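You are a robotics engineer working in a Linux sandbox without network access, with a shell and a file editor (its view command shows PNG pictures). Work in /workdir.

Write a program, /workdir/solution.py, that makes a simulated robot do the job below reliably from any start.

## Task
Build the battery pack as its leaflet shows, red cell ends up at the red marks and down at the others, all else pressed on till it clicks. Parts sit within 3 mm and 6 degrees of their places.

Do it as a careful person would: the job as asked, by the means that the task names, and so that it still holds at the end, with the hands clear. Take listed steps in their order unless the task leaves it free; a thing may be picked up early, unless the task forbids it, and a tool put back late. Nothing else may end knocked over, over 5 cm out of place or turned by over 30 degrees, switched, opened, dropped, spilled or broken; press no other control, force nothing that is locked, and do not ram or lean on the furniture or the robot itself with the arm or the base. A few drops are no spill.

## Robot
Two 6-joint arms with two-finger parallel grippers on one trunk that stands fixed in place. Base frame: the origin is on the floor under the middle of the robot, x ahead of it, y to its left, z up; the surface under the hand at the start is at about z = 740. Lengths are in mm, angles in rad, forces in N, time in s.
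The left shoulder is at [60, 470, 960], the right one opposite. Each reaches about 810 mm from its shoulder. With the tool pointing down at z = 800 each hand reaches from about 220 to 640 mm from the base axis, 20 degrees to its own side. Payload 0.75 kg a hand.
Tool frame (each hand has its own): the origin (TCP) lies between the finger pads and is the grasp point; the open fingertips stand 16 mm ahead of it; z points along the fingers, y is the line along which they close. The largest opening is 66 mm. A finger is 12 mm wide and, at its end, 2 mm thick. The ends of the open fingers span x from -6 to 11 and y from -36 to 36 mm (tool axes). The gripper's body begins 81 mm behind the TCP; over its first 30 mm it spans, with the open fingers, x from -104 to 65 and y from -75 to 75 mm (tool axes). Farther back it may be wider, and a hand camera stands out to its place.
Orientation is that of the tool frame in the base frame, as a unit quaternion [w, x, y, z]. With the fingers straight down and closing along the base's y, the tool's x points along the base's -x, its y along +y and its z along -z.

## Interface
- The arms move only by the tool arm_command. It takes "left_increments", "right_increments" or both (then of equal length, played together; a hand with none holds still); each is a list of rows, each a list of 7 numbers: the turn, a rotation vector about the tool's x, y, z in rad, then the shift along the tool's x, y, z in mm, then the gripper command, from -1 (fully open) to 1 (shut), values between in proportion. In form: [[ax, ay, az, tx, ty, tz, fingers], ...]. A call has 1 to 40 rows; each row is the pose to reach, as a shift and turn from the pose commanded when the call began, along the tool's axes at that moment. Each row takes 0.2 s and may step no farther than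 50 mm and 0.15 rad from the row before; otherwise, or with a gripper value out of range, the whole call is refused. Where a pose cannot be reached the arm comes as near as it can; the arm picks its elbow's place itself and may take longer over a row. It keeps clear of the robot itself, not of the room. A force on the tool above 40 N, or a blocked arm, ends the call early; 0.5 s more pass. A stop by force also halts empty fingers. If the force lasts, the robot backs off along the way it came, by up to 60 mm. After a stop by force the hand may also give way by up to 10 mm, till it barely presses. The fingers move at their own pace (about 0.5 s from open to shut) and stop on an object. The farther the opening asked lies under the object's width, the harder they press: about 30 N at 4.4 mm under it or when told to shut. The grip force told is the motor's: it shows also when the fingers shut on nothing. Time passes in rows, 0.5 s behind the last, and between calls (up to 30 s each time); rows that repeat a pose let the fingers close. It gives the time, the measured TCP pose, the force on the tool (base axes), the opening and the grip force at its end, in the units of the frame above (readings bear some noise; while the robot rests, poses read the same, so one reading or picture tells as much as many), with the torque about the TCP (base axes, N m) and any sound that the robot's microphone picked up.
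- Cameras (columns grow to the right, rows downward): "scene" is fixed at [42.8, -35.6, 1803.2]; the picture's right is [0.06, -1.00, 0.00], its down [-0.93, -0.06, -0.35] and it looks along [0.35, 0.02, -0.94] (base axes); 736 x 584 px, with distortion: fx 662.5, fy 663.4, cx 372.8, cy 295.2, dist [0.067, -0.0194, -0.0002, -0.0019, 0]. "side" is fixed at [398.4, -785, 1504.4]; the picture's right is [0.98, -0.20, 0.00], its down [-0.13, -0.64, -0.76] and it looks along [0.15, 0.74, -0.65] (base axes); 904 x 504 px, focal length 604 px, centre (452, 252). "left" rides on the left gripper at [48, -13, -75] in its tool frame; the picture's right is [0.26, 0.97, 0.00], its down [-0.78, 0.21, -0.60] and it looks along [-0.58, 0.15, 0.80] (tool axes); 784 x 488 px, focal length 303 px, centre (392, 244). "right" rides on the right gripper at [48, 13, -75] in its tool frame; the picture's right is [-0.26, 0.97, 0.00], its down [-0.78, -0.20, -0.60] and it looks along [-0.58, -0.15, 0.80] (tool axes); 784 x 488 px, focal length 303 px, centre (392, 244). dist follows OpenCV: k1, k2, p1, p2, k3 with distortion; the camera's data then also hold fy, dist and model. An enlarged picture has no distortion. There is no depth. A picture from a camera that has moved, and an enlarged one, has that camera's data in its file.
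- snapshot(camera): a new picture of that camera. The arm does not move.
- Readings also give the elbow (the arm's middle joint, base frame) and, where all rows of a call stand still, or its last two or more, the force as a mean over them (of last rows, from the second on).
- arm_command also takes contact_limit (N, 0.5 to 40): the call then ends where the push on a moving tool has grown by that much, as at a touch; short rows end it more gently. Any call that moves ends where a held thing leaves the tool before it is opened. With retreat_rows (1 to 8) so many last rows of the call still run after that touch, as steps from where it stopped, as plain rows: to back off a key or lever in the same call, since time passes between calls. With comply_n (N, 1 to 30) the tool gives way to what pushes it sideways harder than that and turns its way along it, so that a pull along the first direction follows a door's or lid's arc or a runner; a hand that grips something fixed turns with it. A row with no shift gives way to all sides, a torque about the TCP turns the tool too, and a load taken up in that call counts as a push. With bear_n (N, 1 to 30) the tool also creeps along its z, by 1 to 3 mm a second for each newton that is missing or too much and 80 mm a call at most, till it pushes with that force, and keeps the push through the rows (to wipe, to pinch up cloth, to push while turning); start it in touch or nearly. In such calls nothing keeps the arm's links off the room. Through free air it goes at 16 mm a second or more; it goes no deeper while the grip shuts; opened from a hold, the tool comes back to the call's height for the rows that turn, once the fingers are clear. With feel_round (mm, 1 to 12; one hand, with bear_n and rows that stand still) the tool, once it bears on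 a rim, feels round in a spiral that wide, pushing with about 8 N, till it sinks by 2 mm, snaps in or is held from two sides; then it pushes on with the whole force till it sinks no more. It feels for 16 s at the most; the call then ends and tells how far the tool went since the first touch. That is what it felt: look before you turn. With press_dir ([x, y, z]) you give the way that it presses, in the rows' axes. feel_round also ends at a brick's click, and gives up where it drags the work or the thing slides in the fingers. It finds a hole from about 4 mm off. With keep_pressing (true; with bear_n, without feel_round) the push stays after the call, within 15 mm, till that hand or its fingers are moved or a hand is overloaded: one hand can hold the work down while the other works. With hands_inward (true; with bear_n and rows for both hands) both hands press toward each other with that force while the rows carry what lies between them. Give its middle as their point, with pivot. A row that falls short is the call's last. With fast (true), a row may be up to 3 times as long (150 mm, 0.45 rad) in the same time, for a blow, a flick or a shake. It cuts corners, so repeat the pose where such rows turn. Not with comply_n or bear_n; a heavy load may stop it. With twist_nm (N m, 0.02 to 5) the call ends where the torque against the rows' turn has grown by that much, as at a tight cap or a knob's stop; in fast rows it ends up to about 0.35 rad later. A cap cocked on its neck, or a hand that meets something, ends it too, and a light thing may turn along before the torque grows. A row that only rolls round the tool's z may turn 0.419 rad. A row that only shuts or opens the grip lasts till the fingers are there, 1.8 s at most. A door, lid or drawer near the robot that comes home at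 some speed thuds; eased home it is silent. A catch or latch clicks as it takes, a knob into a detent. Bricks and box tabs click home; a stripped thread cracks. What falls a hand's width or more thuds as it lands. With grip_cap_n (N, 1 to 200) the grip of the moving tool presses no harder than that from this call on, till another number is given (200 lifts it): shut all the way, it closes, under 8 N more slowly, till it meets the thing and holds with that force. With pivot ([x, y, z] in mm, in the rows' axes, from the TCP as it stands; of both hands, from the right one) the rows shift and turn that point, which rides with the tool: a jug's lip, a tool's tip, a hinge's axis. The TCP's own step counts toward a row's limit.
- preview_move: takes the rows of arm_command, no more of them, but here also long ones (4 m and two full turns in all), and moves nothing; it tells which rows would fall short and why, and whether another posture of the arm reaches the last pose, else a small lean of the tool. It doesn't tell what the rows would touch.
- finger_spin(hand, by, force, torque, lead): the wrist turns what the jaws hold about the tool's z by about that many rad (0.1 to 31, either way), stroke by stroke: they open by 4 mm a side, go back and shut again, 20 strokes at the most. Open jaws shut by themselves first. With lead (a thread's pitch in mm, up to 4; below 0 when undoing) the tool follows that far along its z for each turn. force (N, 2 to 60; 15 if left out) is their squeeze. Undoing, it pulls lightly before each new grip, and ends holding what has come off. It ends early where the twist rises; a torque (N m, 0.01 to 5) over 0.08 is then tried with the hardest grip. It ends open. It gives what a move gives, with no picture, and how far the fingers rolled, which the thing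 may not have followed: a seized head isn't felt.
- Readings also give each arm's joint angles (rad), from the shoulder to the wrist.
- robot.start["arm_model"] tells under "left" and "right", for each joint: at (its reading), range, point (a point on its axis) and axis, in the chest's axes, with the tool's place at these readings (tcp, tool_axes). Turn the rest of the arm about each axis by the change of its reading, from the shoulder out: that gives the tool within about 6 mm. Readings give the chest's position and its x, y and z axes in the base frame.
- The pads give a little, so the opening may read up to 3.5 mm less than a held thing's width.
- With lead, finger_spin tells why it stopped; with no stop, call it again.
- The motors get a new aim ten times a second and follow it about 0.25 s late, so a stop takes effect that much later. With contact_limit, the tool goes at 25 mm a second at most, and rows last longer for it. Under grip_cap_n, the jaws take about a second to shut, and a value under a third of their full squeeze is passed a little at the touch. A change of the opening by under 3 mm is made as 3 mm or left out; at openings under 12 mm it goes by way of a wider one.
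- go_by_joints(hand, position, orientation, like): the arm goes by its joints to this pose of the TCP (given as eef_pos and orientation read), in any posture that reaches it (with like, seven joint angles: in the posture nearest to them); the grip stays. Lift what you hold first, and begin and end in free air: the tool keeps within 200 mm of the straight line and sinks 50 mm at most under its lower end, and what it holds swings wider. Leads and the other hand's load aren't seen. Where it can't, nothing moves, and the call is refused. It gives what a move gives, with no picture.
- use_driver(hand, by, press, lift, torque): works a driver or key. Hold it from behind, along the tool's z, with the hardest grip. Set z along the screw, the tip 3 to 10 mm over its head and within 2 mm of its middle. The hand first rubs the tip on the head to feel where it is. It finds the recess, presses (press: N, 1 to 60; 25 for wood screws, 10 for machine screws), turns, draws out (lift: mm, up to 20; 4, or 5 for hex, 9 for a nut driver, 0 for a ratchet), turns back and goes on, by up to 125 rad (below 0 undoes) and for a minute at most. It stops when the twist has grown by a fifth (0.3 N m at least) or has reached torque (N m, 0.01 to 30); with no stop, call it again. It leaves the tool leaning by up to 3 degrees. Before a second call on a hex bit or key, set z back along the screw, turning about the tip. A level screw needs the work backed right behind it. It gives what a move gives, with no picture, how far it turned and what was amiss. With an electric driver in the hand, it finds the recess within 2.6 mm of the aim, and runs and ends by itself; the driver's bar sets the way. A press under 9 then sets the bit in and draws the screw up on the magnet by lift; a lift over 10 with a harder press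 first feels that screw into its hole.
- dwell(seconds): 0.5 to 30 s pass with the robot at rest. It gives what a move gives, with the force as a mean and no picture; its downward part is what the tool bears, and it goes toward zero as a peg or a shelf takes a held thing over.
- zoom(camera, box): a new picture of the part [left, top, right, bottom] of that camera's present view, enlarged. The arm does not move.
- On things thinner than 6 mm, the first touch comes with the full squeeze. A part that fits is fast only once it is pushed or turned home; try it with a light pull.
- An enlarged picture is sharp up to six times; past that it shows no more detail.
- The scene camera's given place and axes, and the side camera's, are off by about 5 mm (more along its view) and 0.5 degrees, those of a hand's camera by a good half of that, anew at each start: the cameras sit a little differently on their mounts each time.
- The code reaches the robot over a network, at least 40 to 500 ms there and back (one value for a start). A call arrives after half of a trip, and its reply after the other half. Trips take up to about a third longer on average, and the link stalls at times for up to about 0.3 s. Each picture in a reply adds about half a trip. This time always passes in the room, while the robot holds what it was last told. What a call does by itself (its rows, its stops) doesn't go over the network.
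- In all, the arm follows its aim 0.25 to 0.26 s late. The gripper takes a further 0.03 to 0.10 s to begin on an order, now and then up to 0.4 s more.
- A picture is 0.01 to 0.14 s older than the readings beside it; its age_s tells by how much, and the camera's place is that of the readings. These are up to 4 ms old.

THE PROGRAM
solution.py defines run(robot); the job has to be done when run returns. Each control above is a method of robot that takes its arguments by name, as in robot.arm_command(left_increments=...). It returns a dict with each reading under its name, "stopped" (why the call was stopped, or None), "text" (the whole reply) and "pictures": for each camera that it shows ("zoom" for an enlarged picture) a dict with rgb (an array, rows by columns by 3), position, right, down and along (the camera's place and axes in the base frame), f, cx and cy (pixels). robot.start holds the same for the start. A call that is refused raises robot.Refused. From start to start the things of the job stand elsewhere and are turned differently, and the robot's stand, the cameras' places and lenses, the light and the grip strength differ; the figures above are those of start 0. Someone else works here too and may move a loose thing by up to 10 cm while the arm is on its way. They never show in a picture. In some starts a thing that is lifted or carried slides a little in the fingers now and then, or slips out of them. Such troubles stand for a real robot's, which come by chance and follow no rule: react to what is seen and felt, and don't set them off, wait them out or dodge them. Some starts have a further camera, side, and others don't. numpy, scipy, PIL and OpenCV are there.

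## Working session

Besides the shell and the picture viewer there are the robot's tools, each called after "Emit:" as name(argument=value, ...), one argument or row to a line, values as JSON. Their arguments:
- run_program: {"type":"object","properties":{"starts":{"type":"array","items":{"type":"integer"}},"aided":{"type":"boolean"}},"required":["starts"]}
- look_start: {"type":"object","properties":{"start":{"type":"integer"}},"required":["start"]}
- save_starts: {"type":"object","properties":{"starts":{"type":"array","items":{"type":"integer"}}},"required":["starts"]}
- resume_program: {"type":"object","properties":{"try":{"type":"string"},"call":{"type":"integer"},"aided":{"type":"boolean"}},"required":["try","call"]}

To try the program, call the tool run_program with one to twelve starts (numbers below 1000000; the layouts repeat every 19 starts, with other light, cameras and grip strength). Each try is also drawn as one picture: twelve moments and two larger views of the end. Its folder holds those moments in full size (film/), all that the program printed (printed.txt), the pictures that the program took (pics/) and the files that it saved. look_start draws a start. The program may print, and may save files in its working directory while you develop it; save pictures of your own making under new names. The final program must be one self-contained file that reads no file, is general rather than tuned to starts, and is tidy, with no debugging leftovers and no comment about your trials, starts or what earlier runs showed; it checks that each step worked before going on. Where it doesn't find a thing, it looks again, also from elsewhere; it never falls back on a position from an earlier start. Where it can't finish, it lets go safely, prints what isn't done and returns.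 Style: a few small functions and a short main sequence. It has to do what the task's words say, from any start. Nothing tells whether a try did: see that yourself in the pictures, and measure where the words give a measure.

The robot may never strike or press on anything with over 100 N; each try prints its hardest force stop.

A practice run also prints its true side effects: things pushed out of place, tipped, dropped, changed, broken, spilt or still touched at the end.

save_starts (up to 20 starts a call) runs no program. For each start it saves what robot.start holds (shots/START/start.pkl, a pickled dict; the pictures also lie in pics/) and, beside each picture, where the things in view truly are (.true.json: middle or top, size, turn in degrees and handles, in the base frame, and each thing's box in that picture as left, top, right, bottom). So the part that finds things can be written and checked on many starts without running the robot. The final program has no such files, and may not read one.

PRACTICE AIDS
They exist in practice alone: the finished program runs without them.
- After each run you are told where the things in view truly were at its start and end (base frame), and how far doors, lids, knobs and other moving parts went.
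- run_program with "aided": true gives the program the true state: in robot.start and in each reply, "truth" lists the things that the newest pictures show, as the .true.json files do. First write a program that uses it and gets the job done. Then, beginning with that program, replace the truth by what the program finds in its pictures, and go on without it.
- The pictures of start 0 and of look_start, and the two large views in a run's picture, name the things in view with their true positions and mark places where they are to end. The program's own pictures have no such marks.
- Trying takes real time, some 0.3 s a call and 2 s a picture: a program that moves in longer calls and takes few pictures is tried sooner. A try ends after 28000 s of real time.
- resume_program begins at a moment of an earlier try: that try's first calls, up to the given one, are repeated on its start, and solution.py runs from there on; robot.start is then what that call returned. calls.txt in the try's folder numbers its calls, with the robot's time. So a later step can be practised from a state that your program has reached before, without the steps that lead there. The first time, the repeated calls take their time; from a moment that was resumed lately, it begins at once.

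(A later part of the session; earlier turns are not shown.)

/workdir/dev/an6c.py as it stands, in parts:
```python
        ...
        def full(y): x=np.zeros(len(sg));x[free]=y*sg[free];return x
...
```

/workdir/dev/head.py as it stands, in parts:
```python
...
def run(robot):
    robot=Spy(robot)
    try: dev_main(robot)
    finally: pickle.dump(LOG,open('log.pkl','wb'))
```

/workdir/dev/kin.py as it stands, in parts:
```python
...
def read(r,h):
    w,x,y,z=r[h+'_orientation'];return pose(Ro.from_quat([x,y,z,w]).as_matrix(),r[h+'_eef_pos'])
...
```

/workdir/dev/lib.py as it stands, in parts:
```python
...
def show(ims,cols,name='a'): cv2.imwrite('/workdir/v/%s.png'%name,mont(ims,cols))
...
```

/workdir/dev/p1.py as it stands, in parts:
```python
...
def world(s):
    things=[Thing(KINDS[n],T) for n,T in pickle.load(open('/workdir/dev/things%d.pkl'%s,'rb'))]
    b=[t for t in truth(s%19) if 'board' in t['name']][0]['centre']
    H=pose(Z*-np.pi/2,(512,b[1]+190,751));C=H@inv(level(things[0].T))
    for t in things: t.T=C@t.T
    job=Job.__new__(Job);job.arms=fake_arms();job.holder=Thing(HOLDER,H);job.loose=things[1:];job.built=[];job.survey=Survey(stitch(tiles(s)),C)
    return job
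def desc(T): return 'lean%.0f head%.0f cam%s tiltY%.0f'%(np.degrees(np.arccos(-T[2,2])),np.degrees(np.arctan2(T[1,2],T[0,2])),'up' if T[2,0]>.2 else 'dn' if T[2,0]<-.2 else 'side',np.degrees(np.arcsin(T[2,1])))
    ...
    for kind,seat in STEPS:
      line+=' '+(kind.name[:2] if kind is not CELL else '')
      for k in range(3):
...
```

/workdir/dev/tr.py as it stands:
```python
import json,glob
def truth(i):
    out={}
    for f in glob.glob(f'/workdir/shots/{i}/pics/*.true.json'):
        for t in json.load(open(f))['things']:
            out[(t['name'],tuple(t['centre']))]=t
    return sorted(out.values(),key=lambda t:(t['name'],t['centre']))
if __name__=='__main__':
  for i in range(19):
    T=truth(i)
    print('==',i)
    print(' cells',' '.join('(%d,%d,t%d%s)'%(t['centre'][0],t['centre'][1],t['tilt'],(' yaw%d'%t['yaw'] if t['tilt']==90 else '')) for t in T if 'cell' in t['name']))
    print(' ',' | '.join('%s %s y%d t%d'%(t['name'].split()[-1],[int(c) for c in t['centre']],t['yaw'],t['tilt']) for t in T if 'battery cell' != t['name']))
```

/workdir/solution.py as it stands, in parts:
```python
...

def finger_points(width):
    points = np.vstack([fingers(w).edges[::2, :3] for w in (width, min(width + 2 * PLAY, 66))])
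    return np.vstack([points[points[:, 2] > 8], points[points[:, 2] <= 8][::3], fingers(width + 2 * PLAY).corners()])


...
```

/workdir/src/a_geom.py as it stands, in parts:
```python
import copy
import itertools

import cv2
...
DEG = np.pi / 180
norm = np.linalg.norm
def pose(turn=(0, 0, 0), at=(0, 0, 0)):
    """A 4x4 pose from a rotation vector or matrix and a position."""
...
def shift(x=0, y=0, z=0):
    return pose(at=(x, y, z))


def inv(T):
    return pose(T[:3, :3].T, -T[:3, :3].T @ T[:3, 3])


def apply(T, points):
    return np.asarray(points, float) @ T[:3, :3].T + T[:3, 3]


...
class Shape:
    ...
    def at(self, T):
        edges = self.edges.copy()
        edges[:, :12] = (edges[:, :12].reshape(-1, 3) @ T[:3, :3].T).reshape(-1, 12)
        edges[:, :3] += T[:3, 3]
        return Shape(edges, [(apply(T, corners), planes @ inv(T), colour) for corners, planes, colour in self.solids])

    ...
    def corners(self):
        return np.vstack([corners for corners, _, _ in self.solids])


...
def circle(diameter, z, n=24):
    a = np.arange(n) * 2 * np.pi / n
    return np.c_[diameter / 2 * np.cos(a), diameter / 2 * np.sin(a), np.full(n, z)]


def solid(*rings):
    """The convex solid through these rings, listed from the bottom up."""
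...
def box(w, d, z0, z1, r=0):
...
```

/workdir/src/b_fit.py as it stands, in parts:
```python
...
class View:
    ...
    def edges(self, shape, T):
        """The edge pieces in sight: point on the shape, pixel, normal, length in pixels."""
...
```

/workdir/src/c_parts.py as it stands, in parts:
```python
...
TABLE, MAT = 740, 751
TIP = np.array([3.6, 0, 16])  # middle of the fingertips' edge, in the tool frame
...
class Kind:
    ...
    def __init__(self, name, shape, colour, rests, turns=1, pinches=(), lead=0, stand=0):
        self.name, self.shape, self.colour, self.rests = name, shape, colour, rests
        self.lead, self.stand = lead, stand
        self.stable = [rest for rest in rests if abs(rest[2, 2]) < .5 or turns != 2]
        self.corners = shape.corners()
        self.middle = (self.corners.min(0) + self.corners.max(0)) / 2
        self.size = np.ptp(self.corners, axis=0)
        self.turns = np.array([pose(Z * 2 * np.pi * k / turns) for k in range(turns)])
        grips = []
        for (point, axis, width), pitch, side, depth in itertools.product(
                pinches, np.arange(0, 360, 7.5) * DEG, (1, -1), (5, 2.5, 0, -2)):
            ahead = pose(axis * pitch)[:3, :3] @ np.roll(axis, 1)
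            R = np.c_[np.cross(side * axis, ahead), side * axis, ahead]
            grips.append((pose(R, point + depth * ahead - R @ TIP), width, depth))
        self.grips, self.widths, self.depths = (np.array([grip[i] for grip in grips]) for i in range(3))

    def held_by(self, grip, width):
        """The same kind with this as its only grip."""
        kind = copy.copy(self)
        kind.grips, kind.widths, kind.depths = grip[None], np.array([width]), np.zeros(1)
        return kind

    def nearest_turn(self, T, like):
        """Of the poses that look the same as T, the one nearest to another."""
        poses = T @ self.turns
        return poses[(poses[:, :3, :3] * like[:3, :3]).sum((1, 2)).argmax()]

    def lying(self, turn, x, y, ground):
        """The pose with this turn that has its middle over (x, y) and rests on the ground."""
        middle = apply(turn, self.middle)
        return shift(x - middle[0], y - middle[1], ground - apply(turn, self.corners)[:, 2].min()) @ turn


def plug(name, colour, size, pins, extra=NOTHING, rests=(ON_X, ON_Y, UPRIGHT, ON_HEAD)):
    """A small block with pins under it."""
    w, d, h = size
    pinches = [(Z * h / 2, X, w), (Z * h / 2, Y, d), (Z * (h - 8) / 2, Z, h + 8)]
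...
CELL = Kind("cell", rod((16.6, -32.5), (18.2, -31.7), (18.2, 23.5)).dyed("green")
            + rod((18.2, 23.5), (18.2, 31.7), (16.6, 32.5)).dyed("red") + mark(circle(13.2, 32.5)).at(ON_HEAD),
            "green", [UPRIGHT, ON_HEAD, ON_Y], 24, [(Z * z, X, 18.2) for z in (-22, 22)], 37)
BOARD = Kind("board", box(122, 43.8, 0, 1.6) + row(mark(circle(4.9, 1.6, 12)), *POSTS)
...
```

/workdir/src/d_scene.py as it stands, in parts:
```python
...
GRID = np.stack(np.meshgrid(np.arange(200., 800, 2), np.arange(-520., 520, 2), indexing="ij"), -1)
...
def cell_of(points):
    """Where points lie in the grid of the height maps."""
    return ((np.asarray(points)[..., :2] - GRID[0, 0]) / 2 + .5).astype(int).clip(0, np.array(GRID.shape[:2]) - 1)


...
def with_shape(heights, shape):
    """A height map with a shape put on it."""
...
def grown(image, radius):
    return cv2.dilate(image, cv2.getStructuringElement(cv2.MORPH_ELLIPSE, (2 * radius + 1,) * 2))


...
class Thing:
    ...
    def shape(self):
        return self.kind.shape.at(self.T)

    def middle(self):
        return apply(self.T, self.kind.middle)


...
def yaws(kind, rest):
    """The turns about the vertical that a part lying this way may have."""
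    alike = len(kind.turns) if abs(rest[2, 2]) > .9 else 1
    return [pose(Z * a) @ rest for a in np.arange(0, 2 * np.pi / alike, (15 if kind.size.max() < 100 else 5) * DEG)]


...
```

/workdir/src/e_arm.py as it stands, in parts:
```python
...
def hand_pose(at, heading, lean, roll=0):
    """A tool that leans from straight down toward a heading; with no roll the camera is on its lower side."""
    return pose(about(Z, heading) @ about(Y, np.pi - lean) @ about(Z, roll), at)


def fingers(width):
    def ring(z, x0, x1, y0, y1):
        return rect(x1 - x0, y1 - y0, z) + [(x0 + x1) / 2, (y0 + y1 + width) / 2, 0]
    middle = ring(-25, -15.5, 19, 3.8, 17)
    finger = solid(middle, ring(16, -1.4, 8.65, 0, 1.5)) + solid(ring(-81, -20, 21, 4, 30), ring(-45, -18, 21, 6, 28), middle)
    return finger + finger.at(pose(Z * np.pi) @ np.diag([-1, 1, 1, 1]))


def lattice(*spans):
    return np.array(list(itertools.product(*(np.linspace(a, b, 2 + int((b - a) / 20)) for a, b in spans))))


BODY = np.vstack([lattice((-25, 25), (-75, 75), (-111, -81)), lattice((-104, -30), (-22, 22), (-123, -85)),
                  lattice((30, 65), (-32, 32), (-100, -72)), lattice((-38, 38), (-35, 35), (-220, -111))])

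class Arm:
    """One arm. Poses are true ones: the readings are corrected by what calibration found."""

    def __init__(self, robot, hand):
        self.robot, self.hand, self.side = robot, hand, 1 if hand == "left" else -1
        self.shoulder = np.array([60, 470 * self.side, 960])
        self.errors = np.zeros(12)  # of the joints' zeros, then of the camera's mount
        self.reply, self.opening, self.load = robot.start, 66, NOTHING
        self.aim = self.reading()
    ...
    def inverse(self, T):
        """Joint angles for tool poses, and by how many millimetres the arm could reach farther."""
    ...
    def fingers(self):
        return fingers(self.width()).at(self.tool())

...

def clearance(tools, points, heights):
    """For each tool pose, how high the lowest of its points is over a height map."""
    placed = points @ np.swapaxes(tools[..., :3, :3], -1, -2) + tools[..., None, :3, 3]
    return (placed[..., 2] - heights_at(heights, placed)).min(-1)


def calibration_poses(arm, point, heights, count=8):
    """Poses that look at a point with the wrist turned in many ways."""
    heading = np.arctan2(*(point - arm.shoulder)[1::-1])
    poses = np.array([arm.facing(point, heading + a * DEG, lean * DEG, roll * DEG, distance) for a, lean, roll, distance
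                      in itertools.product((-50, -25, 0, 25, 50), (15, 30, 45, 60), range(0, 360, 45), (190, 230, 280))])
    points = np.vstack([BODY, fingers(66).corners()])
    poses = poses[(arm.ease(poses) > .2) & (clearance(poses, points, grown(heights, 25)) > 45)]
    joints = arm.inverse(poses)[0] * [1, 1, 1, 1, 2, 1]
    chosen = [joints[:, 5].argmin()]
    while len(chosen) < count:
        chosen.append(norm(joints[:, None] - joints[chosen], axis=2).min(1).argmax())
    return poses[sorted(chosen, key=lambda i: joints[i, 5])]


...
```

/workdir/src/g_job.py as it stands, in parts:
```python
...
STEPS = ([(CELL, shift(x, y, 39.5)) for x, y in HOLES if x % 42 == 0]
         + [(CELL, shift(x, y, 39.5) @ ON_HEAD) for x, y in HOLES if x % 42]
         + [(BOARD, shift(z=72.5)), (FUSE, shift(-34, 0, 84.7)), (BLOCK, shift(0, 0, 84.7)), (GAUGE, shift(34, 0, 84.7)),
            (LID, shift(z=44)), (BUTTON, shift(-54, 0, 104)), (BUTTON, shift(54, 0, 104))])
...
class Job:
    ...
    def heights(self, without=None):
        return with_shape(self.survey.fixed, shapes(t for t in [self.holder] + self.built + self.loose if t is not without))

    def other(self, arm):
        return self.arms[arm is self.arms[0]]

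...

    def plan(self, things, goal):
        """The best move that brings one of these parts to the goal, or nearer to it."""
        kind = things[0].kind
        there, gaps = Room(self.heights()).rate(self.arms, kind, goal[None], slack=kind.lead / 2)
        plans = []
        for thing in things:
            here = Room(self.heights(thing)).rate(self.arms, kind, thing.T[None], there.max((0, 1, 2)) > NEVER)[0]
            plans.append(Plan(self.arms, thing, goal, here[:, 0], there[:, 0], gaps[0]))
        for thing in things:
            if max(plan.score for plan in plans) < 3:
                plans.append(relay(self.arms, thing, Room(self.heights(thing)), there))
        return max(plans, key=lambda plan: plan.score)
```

View /workdir/v/a.png

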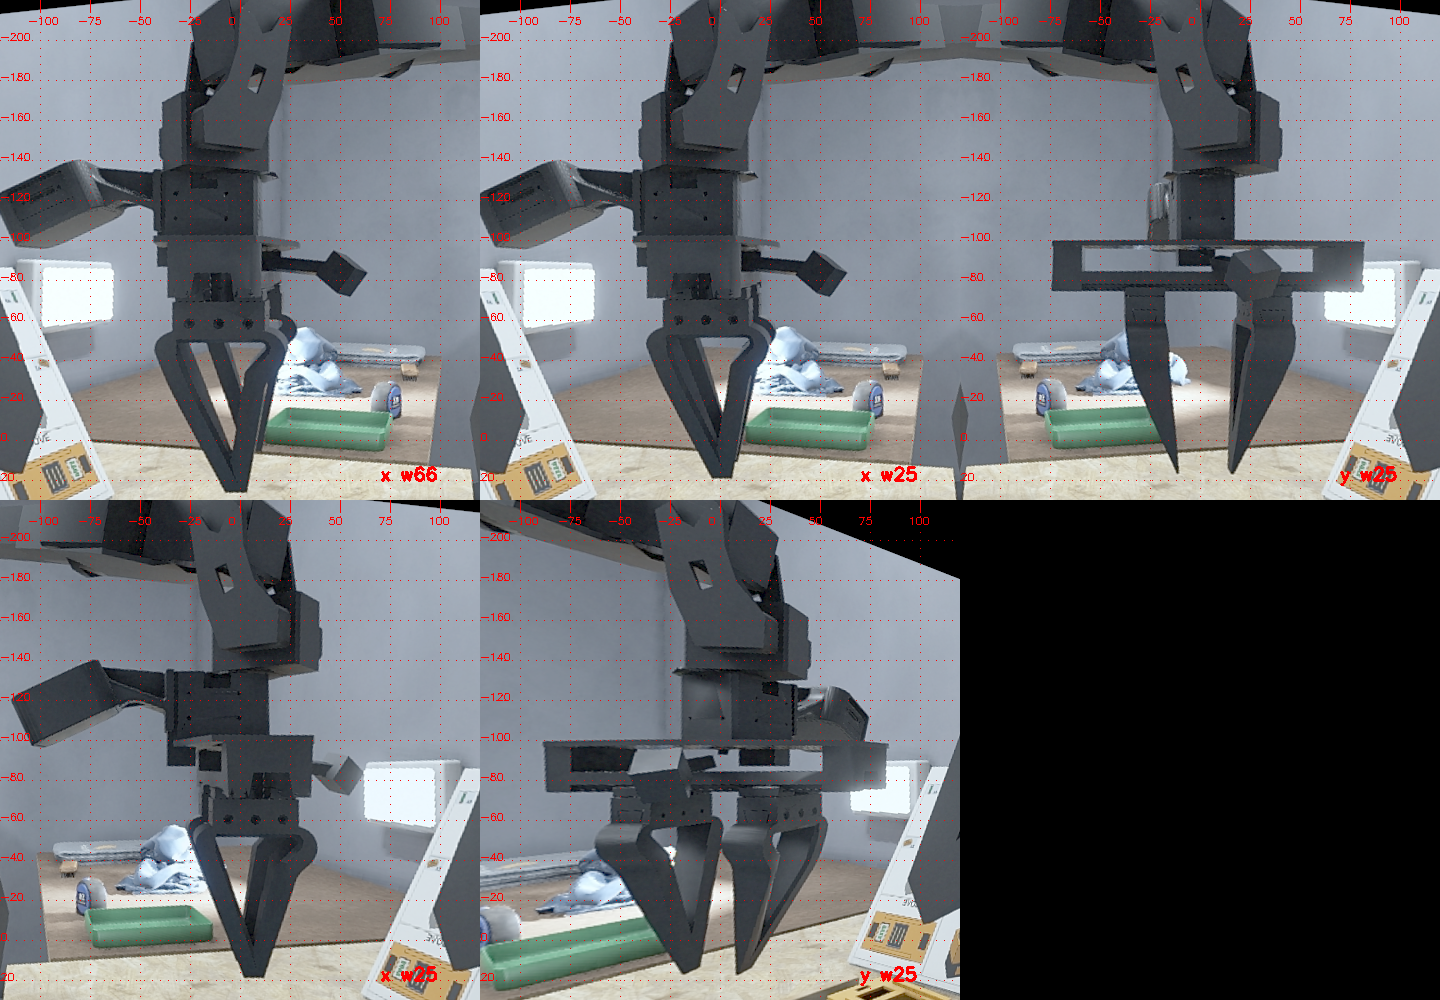

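```bash
cd /workdir && python - <<'E'
s=open('src/e_arm.py').read()
a=s.index("    middle = ring(-25");b=s.index("def lattice")
s=s[:a]+'''    middle = ring(-25, -18, 21, 3.8, 17.5)
    finger = solid(middle, ring(16, -1.4, 8.65, 0, 1.5)) + solid(ring(-76, -20, 20, 5, 26), ring(-48, -27, 27, 5, 27), middle)
    return finger + finger.at(np.diag([1, -1, 1, 1]))


'''+s[b:]
a=s.index("BODY = ");b=s.index("class Arm")
s=s[:a]+'''BODY = np.vstack([lattice((-20, 19), (-75, 75), (-99, -76)), lattice((-115, -38), (-22, 22), (-140, -97)),
                  lattice((35, 65), (-26, 26), (-93, -70)), lattice((-38, 38), (-35, 35), (-220, -135))])


'''+s[b:]
s=s.replace("2 + int((b - a) / 20)","2 + int((b - a) / (8 if b == 75 else 20))")
open('src/e_arm.py','w').write(s)
s=open('src/c_parts.py').read()
s=s.replace("for z in (-22, 22)]","for z in (-22, 0, 22)]")
open('src/c_parts.py','w').write(s)
E
cat > src/f_plan.py <<'E'
# ---------------------------------------------------------------- choosing grips

PLAY = 4  # how far each open finger stands off the part
NEVER = -np.inf


def raised(T, height):
    T = np.array(T)
    T[..., 2, 3] += height
    return T


def finger_points(width, play):
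    shut, wide = fingers(width), fingers(min(width + 2 * play, 66))
    points = np.vstack([shut.edges[::2, :3], wide.edges[::2, :3]])
    return np.vstack([points[points[:, 2] > 8], points[points[:, 2] <= 8][::3], wide.corners()])


def overhead(tools, kind, grips, ceiling):
    """The tool poses, raised till hand and part are clear of everything on the table."""
    parts = tools @ np.linalg.inv(grips)
    lowest = np.minimum((BODY @ tools[..., 2, :3, None])[..., 0].min(-1) + tools[..., 2, 3],
                        (kind.corners @ parts[..., 2, :3, None])[..., 0].min(-1) + parts[..., 2, 3])
    return raised(tools, (ceiling - lowest).clip(20))


class Options:
    """Poses of a part at one end of a move, with a score for each arm, pose and grip.

    Gaps tell how far over a pose the fingers have to stay.
    """

    def __init__(self, poses, scores, gaps):
        self.poses, self.scores, self.gaps = poses, scores, gaps

    def best(self):
        """The best score for each arm and grip."""
        return self.scores.max(1)

    def part(self, which):
        return Options(self.poses[which], self.scores[:, which], self.gaps[which])


class Room:
    """What is in the way of a hand, as height maps with narrow and wide margins."""

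    def __init__(self, arms, heights):
        self.arms, self.heights = arms, heights
        self.ceiling = heights[GRID[..., 0] < 630].max() + 22
        self.narrow, self.fair, self.wide = (grown(heights, r) for r in (1, 3, 8))

    def rate(self, kind, places, wanted=True, slack=0, play=PLAY):
        """The options for holding a part at any of these places."""
        poses = (np.reshape(places, (-1, 1, 4, 4)) @ kind.turns).reshape(-1, 4, 4)
        tools = poses[:, None] @ kind.grips
        scores, gaps = np.full((len(self.arms),) + tools.shape[:2], NEVER), np.zeros(tools.shape[:2])
        usable = wanted & (tools[..., 2, 2] < -.2) & (abs(tools[..., 2, 1]) < (.14 if kind is CELL else .6))
        for width in np.unique(kind.widths):
            index = np.argwhere(usable & (kind.widths == width))
            T = tools[tuple(index.T)]
            above = overhead(T, kind, kind.grips[index[:, 1]], self.ceiling)
            ease = np.array([np.minimum(arm.ease(T), arm.ease(above) + .15)
                             - 9 * (abs(arm.inverse(T)[0] - arm.inverse(above)[0]).max(-1) > 1.2) for arm in self.arms])
            keep = ease.max(0) > 0
            index, T, ease, points = index[keep], T[keep], ease[:, keep], finger_points(width, play)
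            gap = (1 - np.minimum(clearance(T, points, self.narrow), clearance(T, BODY, self.fair) - 4)).clip(0)
            keep = gap <= slack
            index, T, ease, gap = index[keep], raised(T[keep], gap[keep]), ease[:, keep], gap[keep]
            score = (1.5 * np.sqrt(ease.clip(0)) - gap / 15 - .5 * T[:, 2, 2] - 3 * T[:, 2, 1] ** 2 + kind.depths[index[:, 1]] / 10
                     + clearance(T, points, self.fair).clip(-6, 3) / 8 + clearance(T, BODY, self.wide).clip(-10, 25) / 35)
            scores[(slice(None), *index.T)] = np.where(ease > 0, score, NEVER)
            gaps[tuple(index.T)] = gap
        return Options(poses, scores, gaps)

    def rate_askew(self, thing):
        """The options for taking a part that may turn a little as the fingers shut."""
        places = [pose(Z * a * DEG, thing.middle()) @ pose(at=-thing.middle()) @ thing.T for a in (0, -12, 12, -24, 24)]
        parts = [self.rate(thing.kind, T, play=PLAY + (k + 1) // 2 * 2) for k, T in enumerate(places)]
        return Options(np.vstack([part.poses for part in parts]),
                       np.hstack([part.scores - (k + 1) // 2 * .5 for k, part in enumerate(parts)]),
                       np.vstack([part.gaps for part in parts]))

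    def free_spots(self, kind):
        """The roomiest places on the mat: to the right, in the middle and to the left."""
        room = cv2.distanceTransform(np.uint8(self.heights == MAT), cv2.DIST_L2, 5) * 2 - kind.size.max() / 2
        worth = np.where(room > 8, room.clip(0, 45) - abs(GRID[..., 0] - 400) / 10, NEVER)
        zones = [np.where(abs(GRID[..., 1] - y) < 85, worth, NEVER) for y in (-200, -30, 140)]
        return [GRID.reshape(-1, 2)[zone.argmax()] for zone in zones if zone.max() > NEVER]


class Plan:
    """An arm and its grip for one move, and the part's pose at both ends as that grip takes it."""

    def __init__(self, arms, thing, here, there, final=True):
        total = here.best() + there.best()
        a, g = np.unravel_index(total.argmax(), total.shape)
        i, j = here.scores[a, :, g].argmax(), there.scores[a, :, g].argmax()
        self.thing, self.final, self.score, self.arm = thing, final, total[a, g], arms[a]
        self.grip, self.width = thing.kind.grips[g], thing.kind.widths[g]
        self.start, self.end, self.gap = here.poses[i], there.poses[j], there.gaps[j, g]


def relay(thing, room, there):
    """A move that lays a part down where it can be taken up in a way that suits its seat."""
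    kind, here = thing.kind, room.rate_askew(thing)
    places = [kind.lying(turn, *spot, MAT) for spot in room.free_spots(kind)
              for rest in kind.stable for turn in yaws(kind, rest)[::2]]
    between = room.rate(kind, places or thing.T, np.maximum(here.best(), there.best()).max(0) > NEVER)
    scores = between.scores.reshape(2, -1, len(kind.turns), len(kind.grips)).max(2)
    inward, onward = ((scores + end.best()[:, None]).max((0, 2)) for end in (here, there))
    onward = onward.clip(0)
    best = (inward + onward + 2 * np.minimum(inward, onward)).argmax()
    plan = Plan(room.arms, thing, here, between.part(slice(best * len(kind.turns), (best + 1) * len(kind.turns))), False)
    plan.score = min(inward[best], onward[best]) - 2
    return plan
E
python - <<'E'
s=open('/workdir/src/g_job.py').read()
s=s[:s.index("    def plan(self")]+'''    def room(self, without=None):
        return Room(self.arms, self.heights(without))

    def plan(self, things, goal):
        """The best move that brings one of these parts to the goal, or nearer to it."""
        kind = things[0].kind
        there = self.room().rate(kind, goal, slack=kind.lead * .55)
        plans = [Plan(self.arms, thing, self.room(thing).rate(kind, thing.T, there.best().max(0) > NEVER), there)
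                 for thing in things]
        for thing in things:
            if max(plan.score for plan in plans) < 3:
                plans.append(relay(thing, self.room(thing), there))
        return max(plans, key=lambda plan: plan.score)

    def rescue(self):
        """A move that fetches a part from where the grown pack would bar the way to it, if there is one."""
        pack = with_shape(self.survey.fixed, box(130, 54, 0, 108).at(self.holder.T))
        for thing in self.loose:
            if Room(self.arms, pack).rate_askew(thing).scores.max() < 1:
                goal = next(self.holder.T @ seat for kind, seat in STEPS if kind is thing.kind)
                plan = relay(thing, self.room(thing), self.room().rate(thing.kind, goal, slack=99))
                if plan.score > NEVER:
                    return plan
'''
open('/workdir/src/g_job.py','w').write(s)
s=open('/workdir/dev/p1.py').read()
s=s.replace("""      line+=' '+(kind""","""      for k in range(4):
        p=job.rescue()
        if not p: break
        line+=' [%s %s%.1f]'%(p.thing.kind.name[:2],p.arm.hand[0].upper(),p.score);p.thing.T=p.end
      line+=' '+(kind""")
open('/workdir/dev/p1.py','w').write(s)
E
cd dev; export OMP_NUM_THREADS=1 OPENBLAS_NUM_THREADS=1; time (python p1.py q $(seq 19 28) > o1 2>&1 & python p1.py q $(seq 29 37) > o2 2>&1; wait); cat o1 o2
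```

```text
Still running in the background as job /tmp/bash_jobs.1000/6b35023c7485 (pid 3380).
```

```bash
cd /workdir/dev; cat o1 o2; ps aux | grep p1.py | head -3; kill -- -$(cat /tmp/bash_jobs.1000/6b35023c7485/pid); cat > p3.py <<'E'
from p1 import *
import cProfile,pstats
job=world(19)
cProfile.run('job.rescue()','/tmp/prof');pstats.Stats('/tmp/prof').sort_stats('tottime').print_stats(6)
E
OMP_NUM_THREADS=1 python p3.py | tail -12 | cut -c1-150
```

```text
agent     3411  0.0  0.0   4320  2644 ?        S    14:20   0:00 grep p1.py
   Ordered by: internal time
   List reduced from 194 to 6 due to restriction <6>

   ncalls  tottime  percall  cumtime  percall filename:lineno(function)
      708    4.492    0.006   13.729    0.019 /workdir/src/e_arm.py:194(clearance)
      883    4.298    0.005    7.551    0.009 /workdir/src/d_scene.py:11(cell_of)
      708    1.456    0.002    9.005    0.013 /workdir/src/d_scene.py:16(heights_at)
     1416    0.821    0.001    1.438    0.001 /workdir/src/e_arm.py:56(inverse)
     3362    0.714    0.000    0.714    0.000 {method 'astype' of 'numpy.ndarray' objects}
```

```bash
cd /workdir && python - <<'E'
s=open('src/e_arm.py').read()
a=s.index("def clearance");b=s.index("def calibration_poses")
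s=s[:a]+'''def clearance(tools, points, heights):
    """For each tool pose, how high the lowest of its points is over a height map."""
    to_grid = np.diag([.5, .5, 1, 1]) @ shift(*-GRID[0, 0])
    rows, points = np.float32(to_grid @ tools), np.float32(np.c_[points, np.ones(len(points))].T)
    lowest = [np.zeros(0)]
    for k in range(0, len(rows), 256):
        i, j, z = (rows[k:k + 256, axis] @ points for axis in range(3))
        lowest.append((z - cv2.remap(heights, j, i, cv2.INTER_NEAREST, borderMode=cv2.BORDER_REPLICATE)).min(1))
    return np.concatenate(lowest)


'''+s[b:]
open('src/e_arm.py','w').write(s)
s=open('src/g_job.py').read()
s=s.replace('''        pack = with_shape(self.survey.fixed, box(130, 54, 0, 108).at(self.holder.T))
        for thing in self.loose:
            if Room(self.arms, pack).rate_askew(thing).scores.max() < 1:
''','''        later = Room(self.arms, with_shape(self.survey.fixed, box(130, 54, 0, 108).at(self.holder.T)))
        for thing in self.loose:
            along, across, _ = apply(inv(self.holder.T), thing.middle())
            if abs(along) < 170 and across > -100 and later.rate_askew(thing).scores.max() < 1:
''')
open('src/g_job.py','w').write(s)
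s=open('src/f_plan.py').read()
s=s.replace('''        places = [pose(Z * a * DEG, thing.middle()) @ pose(at=-thing.middle()) @ thing.T for a in (0, -12, 12, -24, 24)]
''','''        skews = [0] if thing.kind is CELL and abs(thing.T[2, 2]) > .9 else [0, -12, 12, -24, 24]
        places = [pose(Z * a * DEG, thing.middle()) @ pose(at=-thing.middle()) @ thing.T for a in skews]
''')
s=s.replace("def finger_points","@functools.cache\ndef finger_points")
open('src/f_plan.py','w').write(s)
s=open('src/a_geom.py').read()
s=s.replace("import itertools\n","import functools\nimport itertools\n")
open('src/a_geom.py','w').write(s)
E
cd dev; OMP_NUM_THREADS=1 python p3.py | tail -10 | cut -c1-150; export OMP_NUM_THREADS=1 OPENBLAS_NUM_THREADS=1; time (timeout 500 python -u p1.py q $(seq 19 28) > o1 2>&1 & timeout 500 python -u p1.py q $(seq 29 37) > o2 2>&1; wait); cat o1 o2
```

```text
   ncalls  tottime  percall  cumtime  percall filename:lineno(function)
      352    0.085    0.000    0.154    0.000 /workdir/src/e_arm.py:56(inverse)
     1675    0.049    0.000    0.049    0.000 {method 'reduce' of 'numpy.ufunc' objects}
      704    0.038    0.000    0.047    0.000 /workdir/src/e_arm.py:9(about)
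       44    0.037    0.001    0.075    0.002 /workdir/src/f_plan.py:20(overhead)
       20    0.026    0.001    0.365    0.018 /workdir/src/f_plan.py:53(rate)
      318    0.023    0.000    0.023    0.000 {remap}


0: L7.0 L5.5 L6.8 R5.6 L6.3 L-inf L5.6 L5.4 L5.3 L5.1 boR6.2 fuL-inf teR7.0 gaL-inf liR6.7 buL5.9 buR5.9 (5s)
1: R7.0 L5.5 L6.8 R5.4 L6.3 L4.5 L5.6 L5.4 L5.3 L5.1 boR6.7 fuR3.8 teR7.0 gaR4.3 liR7.0 buR4.6 buL-inf (5s)
2: L7.0 L5.5 R6.8 L5.4 L6.3 L4.0 L5.6 L5.4 L5.3 L5.1 boR6.8 fuL5.5 teR6.7 gaL3.7 liR7.0 buR5.4 buL-inf (6s)
3: L7.0 L5.5 L6.8 R5.8 L6.3 L4.5 L5.6 L5.4 L5.3 L5.1 boR4.0R6.5 fuL3.7L5.7 teR5.9 gaL2.2R5.7 liR6.3 buR3.7 buL3.9R5.9 (5s)
4: L7.0 L5.5 R6.9 L5.4 L6.3 L4.3 L5.6 L5.4 L5.3 L5.1 boR5.6 fuL-inf teR6.3 gaL4.6R6.6 liR7.0 buL5.8 buR5.9 (6s)
5: R7.1 R5.3 L6.2 L4.9 L4.9 L3.2 L5.2 L5.1 L4.8 L4.5 boR7.0 fuR5.3 teR7.1 gaL3.7R5.7 liR6.8 buL5.6 buR3.9R5.9 (3s)
6: L7.0 L5.5 L6.8 L5.4 L3.6R6.1 L2.7R5.0 L5.6 L5.4 L5.3 L5.1 boR6.7 fuL-inf teL6.4 gaL3.5 liR6.8 buR5.7 buR5.8 (5s)
7: R7.0 R5.5 L6.2 L4.9 L4.8 L3.9R5.9 L5.2 L5.1 L4.8 R4.5 boR7.0 fuL3.0R5.0 teR7.1 gaL4.4R6.6 liR7.1 buR3.7 buR3.9R5.9 (4s)
8: L7.1 L5.7 L7.0 L6.1 L6.9 L5.0 L5.8 L5.7 L5.6 L5.5 boR6.3 fuR3.0R5.9 teL7.0 gaL4.4 liL7.0 buR3.8 buR3.9R5.9 (3s)
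9: L7.0 L5.5 R6.8 L5.4 L6.3 L3.0R5.0 L5.6 L5.4 L5.3 L5.2 boR6.7 fuR5.5 teL5.8 gaL3.3R5.3 liR7.0 buR5.6 buR3.9R5.9 (4s)
10: R7.0 L5.5 L6.8 L5.4 L6.3 L4.3 L5.6 L5.4 L5.3 L5.1 boR6.8 fuL3.7L5.7 teR6.8 gaL-inf liR7.0 buR5.5 buR3.0R5.9 (6s)
11: R7.0 L5.5 L6.8 R5.8 L6.3 L4.5 L5.6 L5.4 L5.3 L5.1 boR6.8 fuL-inf teL6.5 gaL-inf liR7.0 buR5.8 buR5.9 (7s)
12: L7.0 L5.5 R6.9 L5.4 L6.3 L3.6 L5.6 L5.4 L5.3 L5.1 boR6.7 fuR5.5 teL6.0 gaL3.5 liR6.7 buR3.9L5.9 buR4.5 (4s)
13: R7.0 L5.5 L6.8 R5.8 L6.3 L4.4 L5.6 L5.4 L5.3 L5.2 boR6.8 fuL5.6 teL5.3 gaR5.9 liR7.0 buL6.5 buR5.8 (3s)
14: L7.0 L5.5 R6.9 R5.6 L6.3 L4.3 L5.6 L5.4 L5.3 L5.1 boR6.8 fuL-inf teL5.1 gaL3.9 liR6.8 buR5.6 buR5.9 (4s)
15: L6.8 L5.5 L6.8 L5.4 L6.3 L4.3 L5.6 L5.4 L5.3 L5.1 boR6.8 fuR3.4 teL4.1 gaL0.4L4.0 liL5.8 buR5.0 buR3.7R5.9 (3s)
16: R7.0 L5.5 L6.8 R5.6 L6.3 L4.3 L5.6 L5.4 L5.3 L5.1 boR6.8 fuR4.4 teR7.0 gaR6.7 liR5.0R7.0 buL5.9 buR5.7 (3s)
17: L7.0 L5.5 L6.8 R5.6 L6.3 L4.4 L5.6 L5.4 L5.3 L5.2 boR6.7 fuL5.5 teR5.3 gaL-inf liR7.0 buR3.9L5.9 buR5.0 (5s)
18: R7.0 L5.5 L6.8 L5.4 L6.3 L4.0 L5.6 L5.4 L5.3 L5.1 boR6.8 fuR5.2 teR6.6 gaL4.1R6.1 liR7.0 buR5.6 buR5.9 (3s)
real	0m54.059s
user	1m37.414s
sys	0m2.280s
```

```bash
cd /workdir/dev; cat > p4.py <<'E'
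from p1 import *
ims=[]
for s,name,xy in((19,'cell',(650,113)),(19,'fuse',(605,-8)),(19,'gauge',(620,200)),(20,'button',(572,31)),(21,'button',(586,-18)),(23,'fuse',(613,25)),(29,'gauge',(582,-28)),(30,'fuse',(573,-20))):
    job=world(s);t=min((t for t in job.loose if t.kind.name==name),key=lambda t:norm(t.middle()[:2]-xy));k=t.kind
    f=lambda h:Room(job.arms,h).rate_askew(t).scores.max()
    print(s,name,t.middle().round(),'now %.1f holder+fixed %.1f holder %.1f fixed %.1f ground %.1f'%(f(job.heights(t)),f(with_shape(job.survey.fixed,job.holder.shape())),f(with_shape(job.survey.ground,job.holder.shape())),f(job.survey.fixed),f(job.survey.ground)))
    h=job.heights();im=cv2.applyColorMap(((h[::-1,::-1]-735)*2.5).clip(0,255).astype(np.uint8),cv2.COLORMAP_JET);i,j=cell_of(t.middle());cv2.circle(im,(519-j,299-i),12,(255,255,255));ims.append(im[:,60:460])
show(ims,4)
E
python p4.py
```

```text
19 cell [648. 113. 749.] now -inf holder+fixed 1.1 holder 1.7 fixed 1.1 ground 1.7
19 fuse [607.  -8. 756.] now -inf holder+fixed -inf holder -inf fixed 1.5 ground 1.5
19 gauge [625. 200. 748.] now -inf holder+fixed -inf holder -inf fixed -inf ground -inf
20 button [572.  31. 758.] now -inf holder+fixed -inf holder -inf fixed 2.4 ground 2.7
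21 button [586. -18. 758.] now -inf holder+fixed -inf holder -inf fixed 2.2 ground 2.2
23 fuse [613.  25. 756.] now -inf holder+fixed -inf holder -inf fixed 0.1 ground 0.7
29 gauge [582. -28. 759.] now -inf holder+fixed -inf holder -inf fixed 2.6 ground 2.6
30 fuse [573. -20. 756.] now -inf holder+fixed -inf holder -inf fixed 2.4 ground 2.4
```

View /workdir/v/a.png

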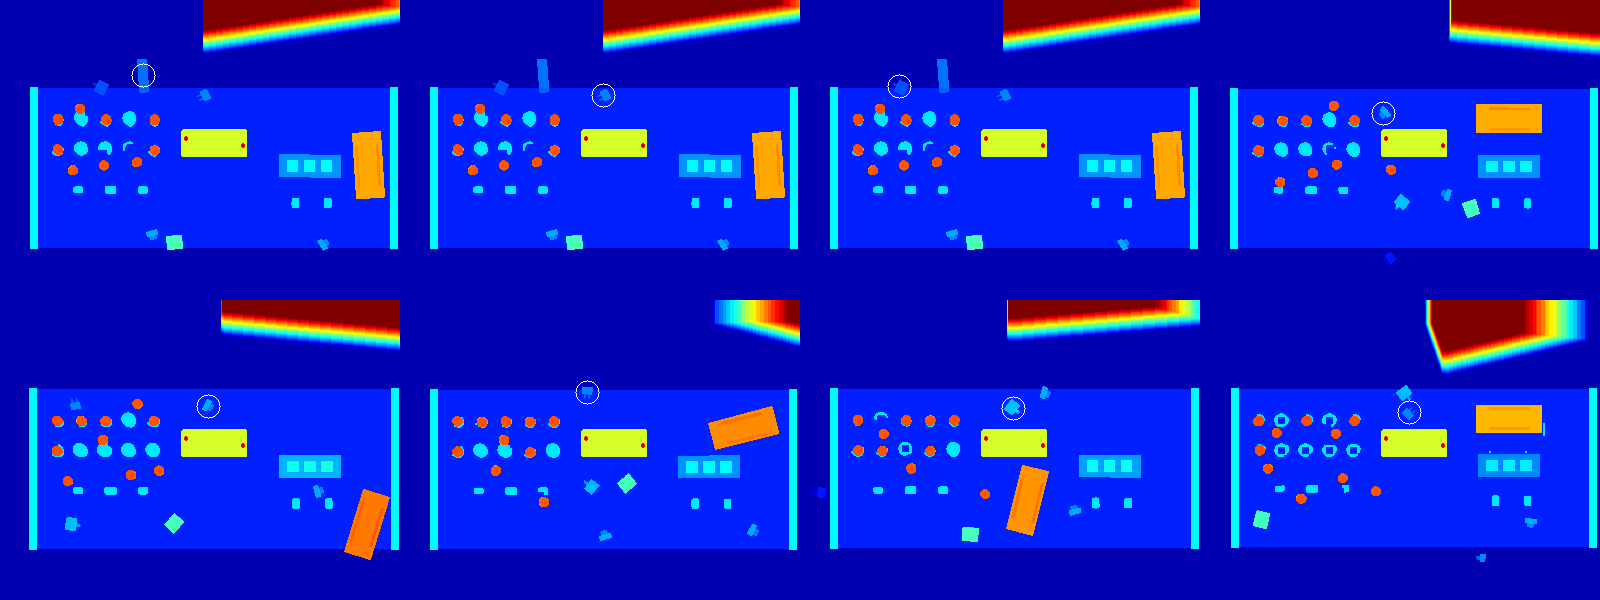

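```bash
cd /workdir/dev; cat > p5.py <<'E'
from p1 import *
for s,name,xy in((20,'button',(572,31)),(21,'button',(586,-18)),(19,'fuse',(605,-8)),(29,'gauge',(582,-28)),(30,'fuse',(573,-20))):
    job=world(s);t=min((t for t in job.loose if t.kind.name==name),key=lambda t:norm(t.middle()[:2]-xy));k=t.kind
    R=Room(job.arms,with_shape(job.survey.ground,job.holder.shape()));o=Room(job.arms,job.survey.ground).rate_askew(t);rows=[]
    for a,i,g in np.argwhere(o.scores>NEVER):
        T=(o.poses[i]@k.grips[g])[None];ab=overhead(T,k,k.grips[g][None],R.ceiling)
        rows.append((clearance(T,finger_points(k.widths[g],4),R.narrow)[0],clearance(T,BODY,R.fair)[0],job.arms[a].ease(T)[0],job.arms[a].ease(ab)[0],a,i//2,k.widths[g],desc(T[0])))
    rows.sort(key=lambda r:-min(r[0],r[1]-4))
    print(s,name,len(rows),t.T[:3,2])
    for r in rows[:3]: print('   fin %.0f body %.0f ease %.2f %.2f arm%d skew%d w%d %s'%r)
E
python p5.py
```

```text
20 button 192 [ 0.69 -0.73 -0.  ]
   fin 4 body 26 ease 0.31 0.90 arm0 skew3 w22 lean37 head-70 camup tiltY-0
   fin 4 body 26 ease 0.31 0.90 arm0 skew3 w22 lean37 head-70 camup tiltY-0
   fin 3 body 12 ease 0.43 1.00 arm0 skew3 w22 lean52 head-70 camdn tiltY0
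21 button 96 [0.52 0.85 0.  ]
   fin -16 body -9 ease 0.04 0.75 arm1 skew2 w22 lean45 head71 camdn tiltY0
   fin -16 body -9 ease 0.04 0.75 arm1 skew2 w22 lean45 head71 camdn tiltY0
   fin -18 body -0 ease 0.21 0.75 arm1 skew0 w22 lean38 head59 camup tiltY-0
19 fuse 16 [ 0.44 -0.9   0.  ]
   fin -11 body -22 ease 0.14 0.78 arm1 skew2 w21 lean45 head38 camdn tiltY-0
   fin -11 body -22 ease 0.14 0.78 arm1 skew2 w21 lean45 head38 camdn tiltY-0
   fin -10 body -33 ease 0.17 0.77 arm1 skew2 w21 lean45 head38 camdn tiltY-0
29 gauge 148 [0.62 0.78 0.01]
   fin -12 body 5 ease 0.20 0.48 arm1 skew0 w24 lean31 head51 camup tiltY0
   fin -12 body 5 ease 0.20 0.48 arm1 skew0 w24 lean31 head51 camup tiltY0
   fin -12 body 33 ease 0.02 0.27 arm1 skew2 w24 lean31 head63 camup tiltY0
30 fuse 126 [-0.7   0.72  0.  ]
   fin -17 body 7 ease 0.01 0.23 arm1 skew3 w21 lean30 head21 camdn tiltY0
   fin -17 body 7 ease 0.01 0.23 arm1 skew3 w21 lean30 head21 camdn tiltY0
   fin -21 body -6 ease 0.34 0.90 arm1 skew3 w21 lean37 head20 camdn tiltY0
```

```bash
cd /workdir && python - <<'E'
s=open('src/c_parts.py').read()
a=s.index("        self.grips, self.widths, self.depths");b=s.index("    def nearest_turn")
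s=s[:a]+'''        self.grips, self.widths, self.depths = (np.array([grip[i] for grip in grips]) for i in range(3))
        self.merits = self.depths / 10

    def held_by(self, grips, widths, merits):
        """The same kind with other grips."""
        kind = copy.copy(self)
        kind.grips, kind.widths, kind.merits = np.array(grips), np.array(widths), np.array(merits)
        return kind

    def askew(self, T):
        """The same kind with all grips that catch a part lying at T, also those that meet it off square."""
        top, sets = apply(T, self.corners)[:, 2].max(), []
        pivots = np.array([pose(at=TIP - depth * Z) for depth in self.depths])
        for a, b in itertools.product(np.arange(-30, 31, 10) * DEG, repeat=2):
            grips, off = self.grips @ pivots @ pose((a, 0, b)) @ np.linalg.inv(pivots), np.hypot(a, b)
            up = T[2] @ grips
            upper_tip = up @ np.r_[TIP, 1] + abs(up[:, 1]) * self.widths / 2
            keep = (up[:, 2] < -.2) & (abs(up[:, 1]) < .4) & (upper_tip < top - 2) & (off < 37 * DEG)
            sets.append((grips[keep], self.widths[keep] + 2 * round(6 * off), self.merits[keep] - 2.5 * off))
        return self.held_by(*map(np.concatenate, zip(*sets)))

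'''+s[b:]
open('src/c_parts.py','w').write(s)
s=open('src/f_plan.py').read()
a=s.index("    def rate_askew");b=s.index("    def free_spots")
s=s[:a]+s[b:]
s=s.replace("kind.depths[index[:, 1]] / 10","kind.merits[index[:, 1]]").replace(", slack=0, play=PLAY",", slack=0").replace("finger_points(width, play)","finger_points(width)").replace("2 * play","2 * PLAY")
s=s.replace("(.14 if kind is CELL else .6)","(.14 if kind is CELL else .6)")
a=s.index("class Plan")
s=s[:a]+'''class Plan:
    """An arm and its grip for one move, and the part's pose at both ends as that grip takes it."""

    def __init__(self, arms, thing, here, there, final=True):
        total = here.best() + there.best()
        a, g = np.unravel_index(total.argmax(), total.shape)
        i, j = here.scores[a, :, g].argmax(), there.scores[a, :, g].argmax()
        self.thing, self.final, self.score, self.arm = thing, final, total[a, g], arms[a]
        self.grip, self.width = here.kind.grips[g], here.kind.widths[g]
        self.start, self.end, self.gap = here.poses[i], there.poses[j], there.gaps[j, g]


def relay(thing, room, there):
    """A move that lays a part down where it can be taken up in a way that suits its seat."""
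    kind = thing.kind
    places = np.array([kind.lying(turn, *spot, MAT) for spot in room.free_spots(kind)
                       for rest in kind.stable for turn in yaws(kind, rest)[::2]] or [thing.T])
    here = room.ways_to_take(thing)
    inward, onward = (room.rate(end.kind, places, end.best().max(0) > NEVER).joined(end, len(places)) for end in (here, there))
    onward = onward.clip(0)
    best = (inward + onward + 2 * np.minimum(inward, onward)).argmax()
    plan = Plan(room.arms, thing, here, room.rate(here.kind, places[best]), False)
    plan.score = min(inward[best], onward[best]) - 2
    return plan
'''
s=s.replace('''    def __init__(self, poses, scores, gaps):
        self.poses, self.scores, self.gaps = poses, scores, gaps
''','''    def __init__(self, kind, poses, scores, gaps):
        self.kind, self.poses, self.scores, self.gaps = kind, poses, scores, gaps
''').replace('''    def part(self, which):
        return Options(self.poses[which], self.scores[:, which], self.gaps[which])
''','''    def joined(self, other, count):
        """For each of so many places, the best score of a move between it and the other end."""
        return (self.scores + other.best()[:, None]).max((0, 2)).reshape(count, -1).max(1)
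''').replace("return Options(poses, scores, gaps)\n","""return Options(kind, poses, scores, gaps)

    def ways_to_take(self, thing):
        \"\"\"The options for taking a part up somehow, kept to the best few hundred grips.\"\"\"
        for kind in (thing.kind, thing.kind.askew(thing.T)):
            scores = self.rate(kind, thing.T).best().max(0)
            if scores.max() > 2.2:
                break
        best = np.argsort(-scores)[:300]
        return self.rate(kind.held_by(kind.grips[best], kind.widths[best], kind.merits[best]), thing.T)
""")
open('src/f_plan.py','w').write(s)
s=open('src/g_job.py').read()
s=s.replace("later.rate_askew(thing)","later.ways_to_take(thing)")
open('src/g_job.py','w').write(s)
E
cd dev; export OMP_NUM_THREADS=1 OPENBLAS_NUM_THREADS=1; time (timeout 500 python -u p1.py q $(seq 19 28) > o1 2>&1 & timeout 500 python -u p1.py q $(seq 29 37) > o2 2>&1; wait); cat o1 o2 | sed -E 's/ [LR][4-7]\.[0-9]//g'
```

```text
0: L1.1L4.5 boR6.2 fuL-inf teR7.0 gaL-0.3R6.7 liR6.7 buL5.9 buR5.9 (10s)
1: [bu L-2.5] boR6.7 fuR3.8 teR7.0 gaR4.3 liR7.0 buL5.9 buR5.9 (5s)
2: boR6.8 fuL5.5 teR6.7 gaL3.7 liR7.0 buR5.4 buL-inf (9s)
3: boR4.0R6.5 fuL3.7L5.7 teR5.9 gaL2.1R5.7 liR6.3 buR3.7 buL3.9R5.9 (7s)
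4: boR5.6 fuL-inf teR6.3 gaL4.6R6.6 liR7.0 buL5.8 buR5.9 (9s)
5: L3.2 boR7.0 fuR5.3 teR7.1 gaL3.7R5.7 liR6.8 buL5.6 buR3.9R5.9 (5s)
6: L3.6R6.1 L2.7R5.0 boR6.7 fuL-inf teL6.4 gaL3.5 liR6.8 buR5.7 buR5.8 (11s)
7: L3.9R5.9 boR7.0 fuL3.0R5.0 teR7.1 gaL4.4R6.6 liR7.1 buR3.7 buR3.9R5.9 (7s)
8: boR6.3 fuR3.0R5.9 teL7.0 gaL4.4 liL7.0 buR3.8 buR3.9R5.9 (5s)
9: L3.0R5.0 boR6.7 fuR5.5 teL5.8 gaL3.3R5.3 liR7.0 buR5.6 buR3.9R5.9 (8s)
10: boR6.8 fuL3.7L5.7 teR6.8 gaL-inf liR7.0 buR5.5 buR3.0R5.9 (10s)
11: boR6.8 fuL-inf teL6.5 gaL-inf liR7.0 buR5.8 buR5.9 (12s)
12: L3.6 boR6.7 fuR5.5 teL6.0 gaL3.5 liR6.7 buR3.9L5.9 buR4.5 (5s)
13: boR6.8 fuL5.6 teL5.3 gaR5.9 liR7.0 buL6.5 buR5.8 (4s)
14: boR6.8 fuL-inf teL5.1 gaL3.9 liR6.8 buR5.6 buR5.9 (7s)
15: boR6.8 fuR3.4 teL4.1 gaL0.9L3.6 liL5.8 buR5.0 buR3.3R5.7 (8s)
16: boR6.8 fuR4.4 teR7.0 gaR6.7 liR5.0R7.0 buL5.9 buR5.7 (5s)
17: [ga L-2.2] boR6.7 fuL5.5 teR5.3 gaL3.6 liR7.0 buR3.9L5.9 buR5.0 (8s)
18: boR6.8 fuR5.2 teR6.6 gaL4.1R6.1 liR7.0 buR5.6 buR5.9 (5s)
real	1m24.926s
user	2m32.738s
sys	0m2.333s
```

```bash
cd /workdir/dev; cat > p6.py <<'E'
from p1 import *
O=np.array([hand_pose((0,0,0),h*DEG,l*DEG,r*DEG)@pose(at=-TIP) for h in range(-100,101,8) for l in range(16,72,3) for r in range(0,360,12)])
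for s,name,xy in((19,'fuse',(605,-8)),(20,'button',(572,31)),(21,'button',(586,-18)),(23,'fuse',(613,25)),(25,'fuse',(617,40)),(29,'gauge',(582,-28)),(30,'fuse',(573,-20)),(30,'gauge',(610,-12)),(33,'fuse',(610,17)),(36,'gauge',(575,30))):
    job=world(s);t=min((t for t in job.loose if t.kind.name==name),key=lambda t:norm(t.middle()[:2]-xy));k=t.kind
    R=job.room(t);top=t.shape().corners()[:,2].max();c=apply(t.T,k.shape.solids[0][0].mean(0));line='%d %s %s'%(s%19,name,c.round())
    for z in(top+1,756):
      T=O.copy();T[:,:3,3]+=(c[0],c[1],z)
      pts=fingers(0).edges[:,:3];pts=pts[pts[:,2]<5]
      f=clearance(T,pts,R.narrow);b=clearance(T,BODY,R.fair)-4
      for a in job.arms:
        e=a.ease(T);m=np.where(e>0,np.minimum(f,b),-99);i=m.argmax();line+=' |%s %.0f n%d l%.0f h%.0f'%(a.hand[0],m[i],(m>1).sum(),np.degrees(np.arccos(-T[i,2,2])),np.degrees(np.arctan2(T[i,1,2],T[i,0,2])))
    print(line)
E
python p6.py
```

```text
0 fuse [609. -12. 756.] |l -14 n0 l49 h-44 |r 11 n5 l40 h52 |l -44 n0 l64 h-44 |r -2 n0 l43 h52
1 button [575.  28. 758.] |l 12 n16 l25 h-52 |r -9 n0 l40 h52 |l 2 n1 l25 h-52 |r -20 n0 l40 h44
2 button [588. -15. 758.] |l -9 n0 l43 h-52 |r 8 n30 l34 h52 |l -19 n0 l43 h-52 |r -2 n0 l34 h52
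4 fuse [617.  24. 756.] |l -9 n0 l40 h-28 |r -99 n0 l16 h-100 |l -15 n0 l40 h-28 |r -99 n0 l16 h-100
6 fuse [613.  41. 756.] |l 1 n0 l40 h-12 |r -99 n0 l16 h-100 |l -8 n0 l34 h-28 |r -99 n0 l16 h-100
10 gauge [584. -25. 759.] |l -12 n0 l40 h-44 |r 11 n135 l28 h36 |l -26 n0 l49 h-52 |r -5 n0 l31 h60
11 fuse [570. -17. 756.] |l -14 n0 l37 h-52 |r -5 n0 l28 h52 |l -20 n0 l37 h-52 |r -11 n0 l28 h52
11 gauge [613.  -9. 759.] |l -19 n0 l52 h-52 |r 11 n8 l40 h44 |l -99 n0 l16 h-100 |r -8 n0 l43 h44
14 fuse [614.  15. 756.] |l -11 n0 l43 h-28 |r -99 n0 l16 h-100 |l -19 n0 l43 h-52 |r -99 n0 l16 h-100
17 gauge [578.  28. 759.] |l 13 n44 l25 h-44 |r -7 n0 l40 h52 |l -3 n0 l28 h-44 |r -22 n0 l46 h60
```

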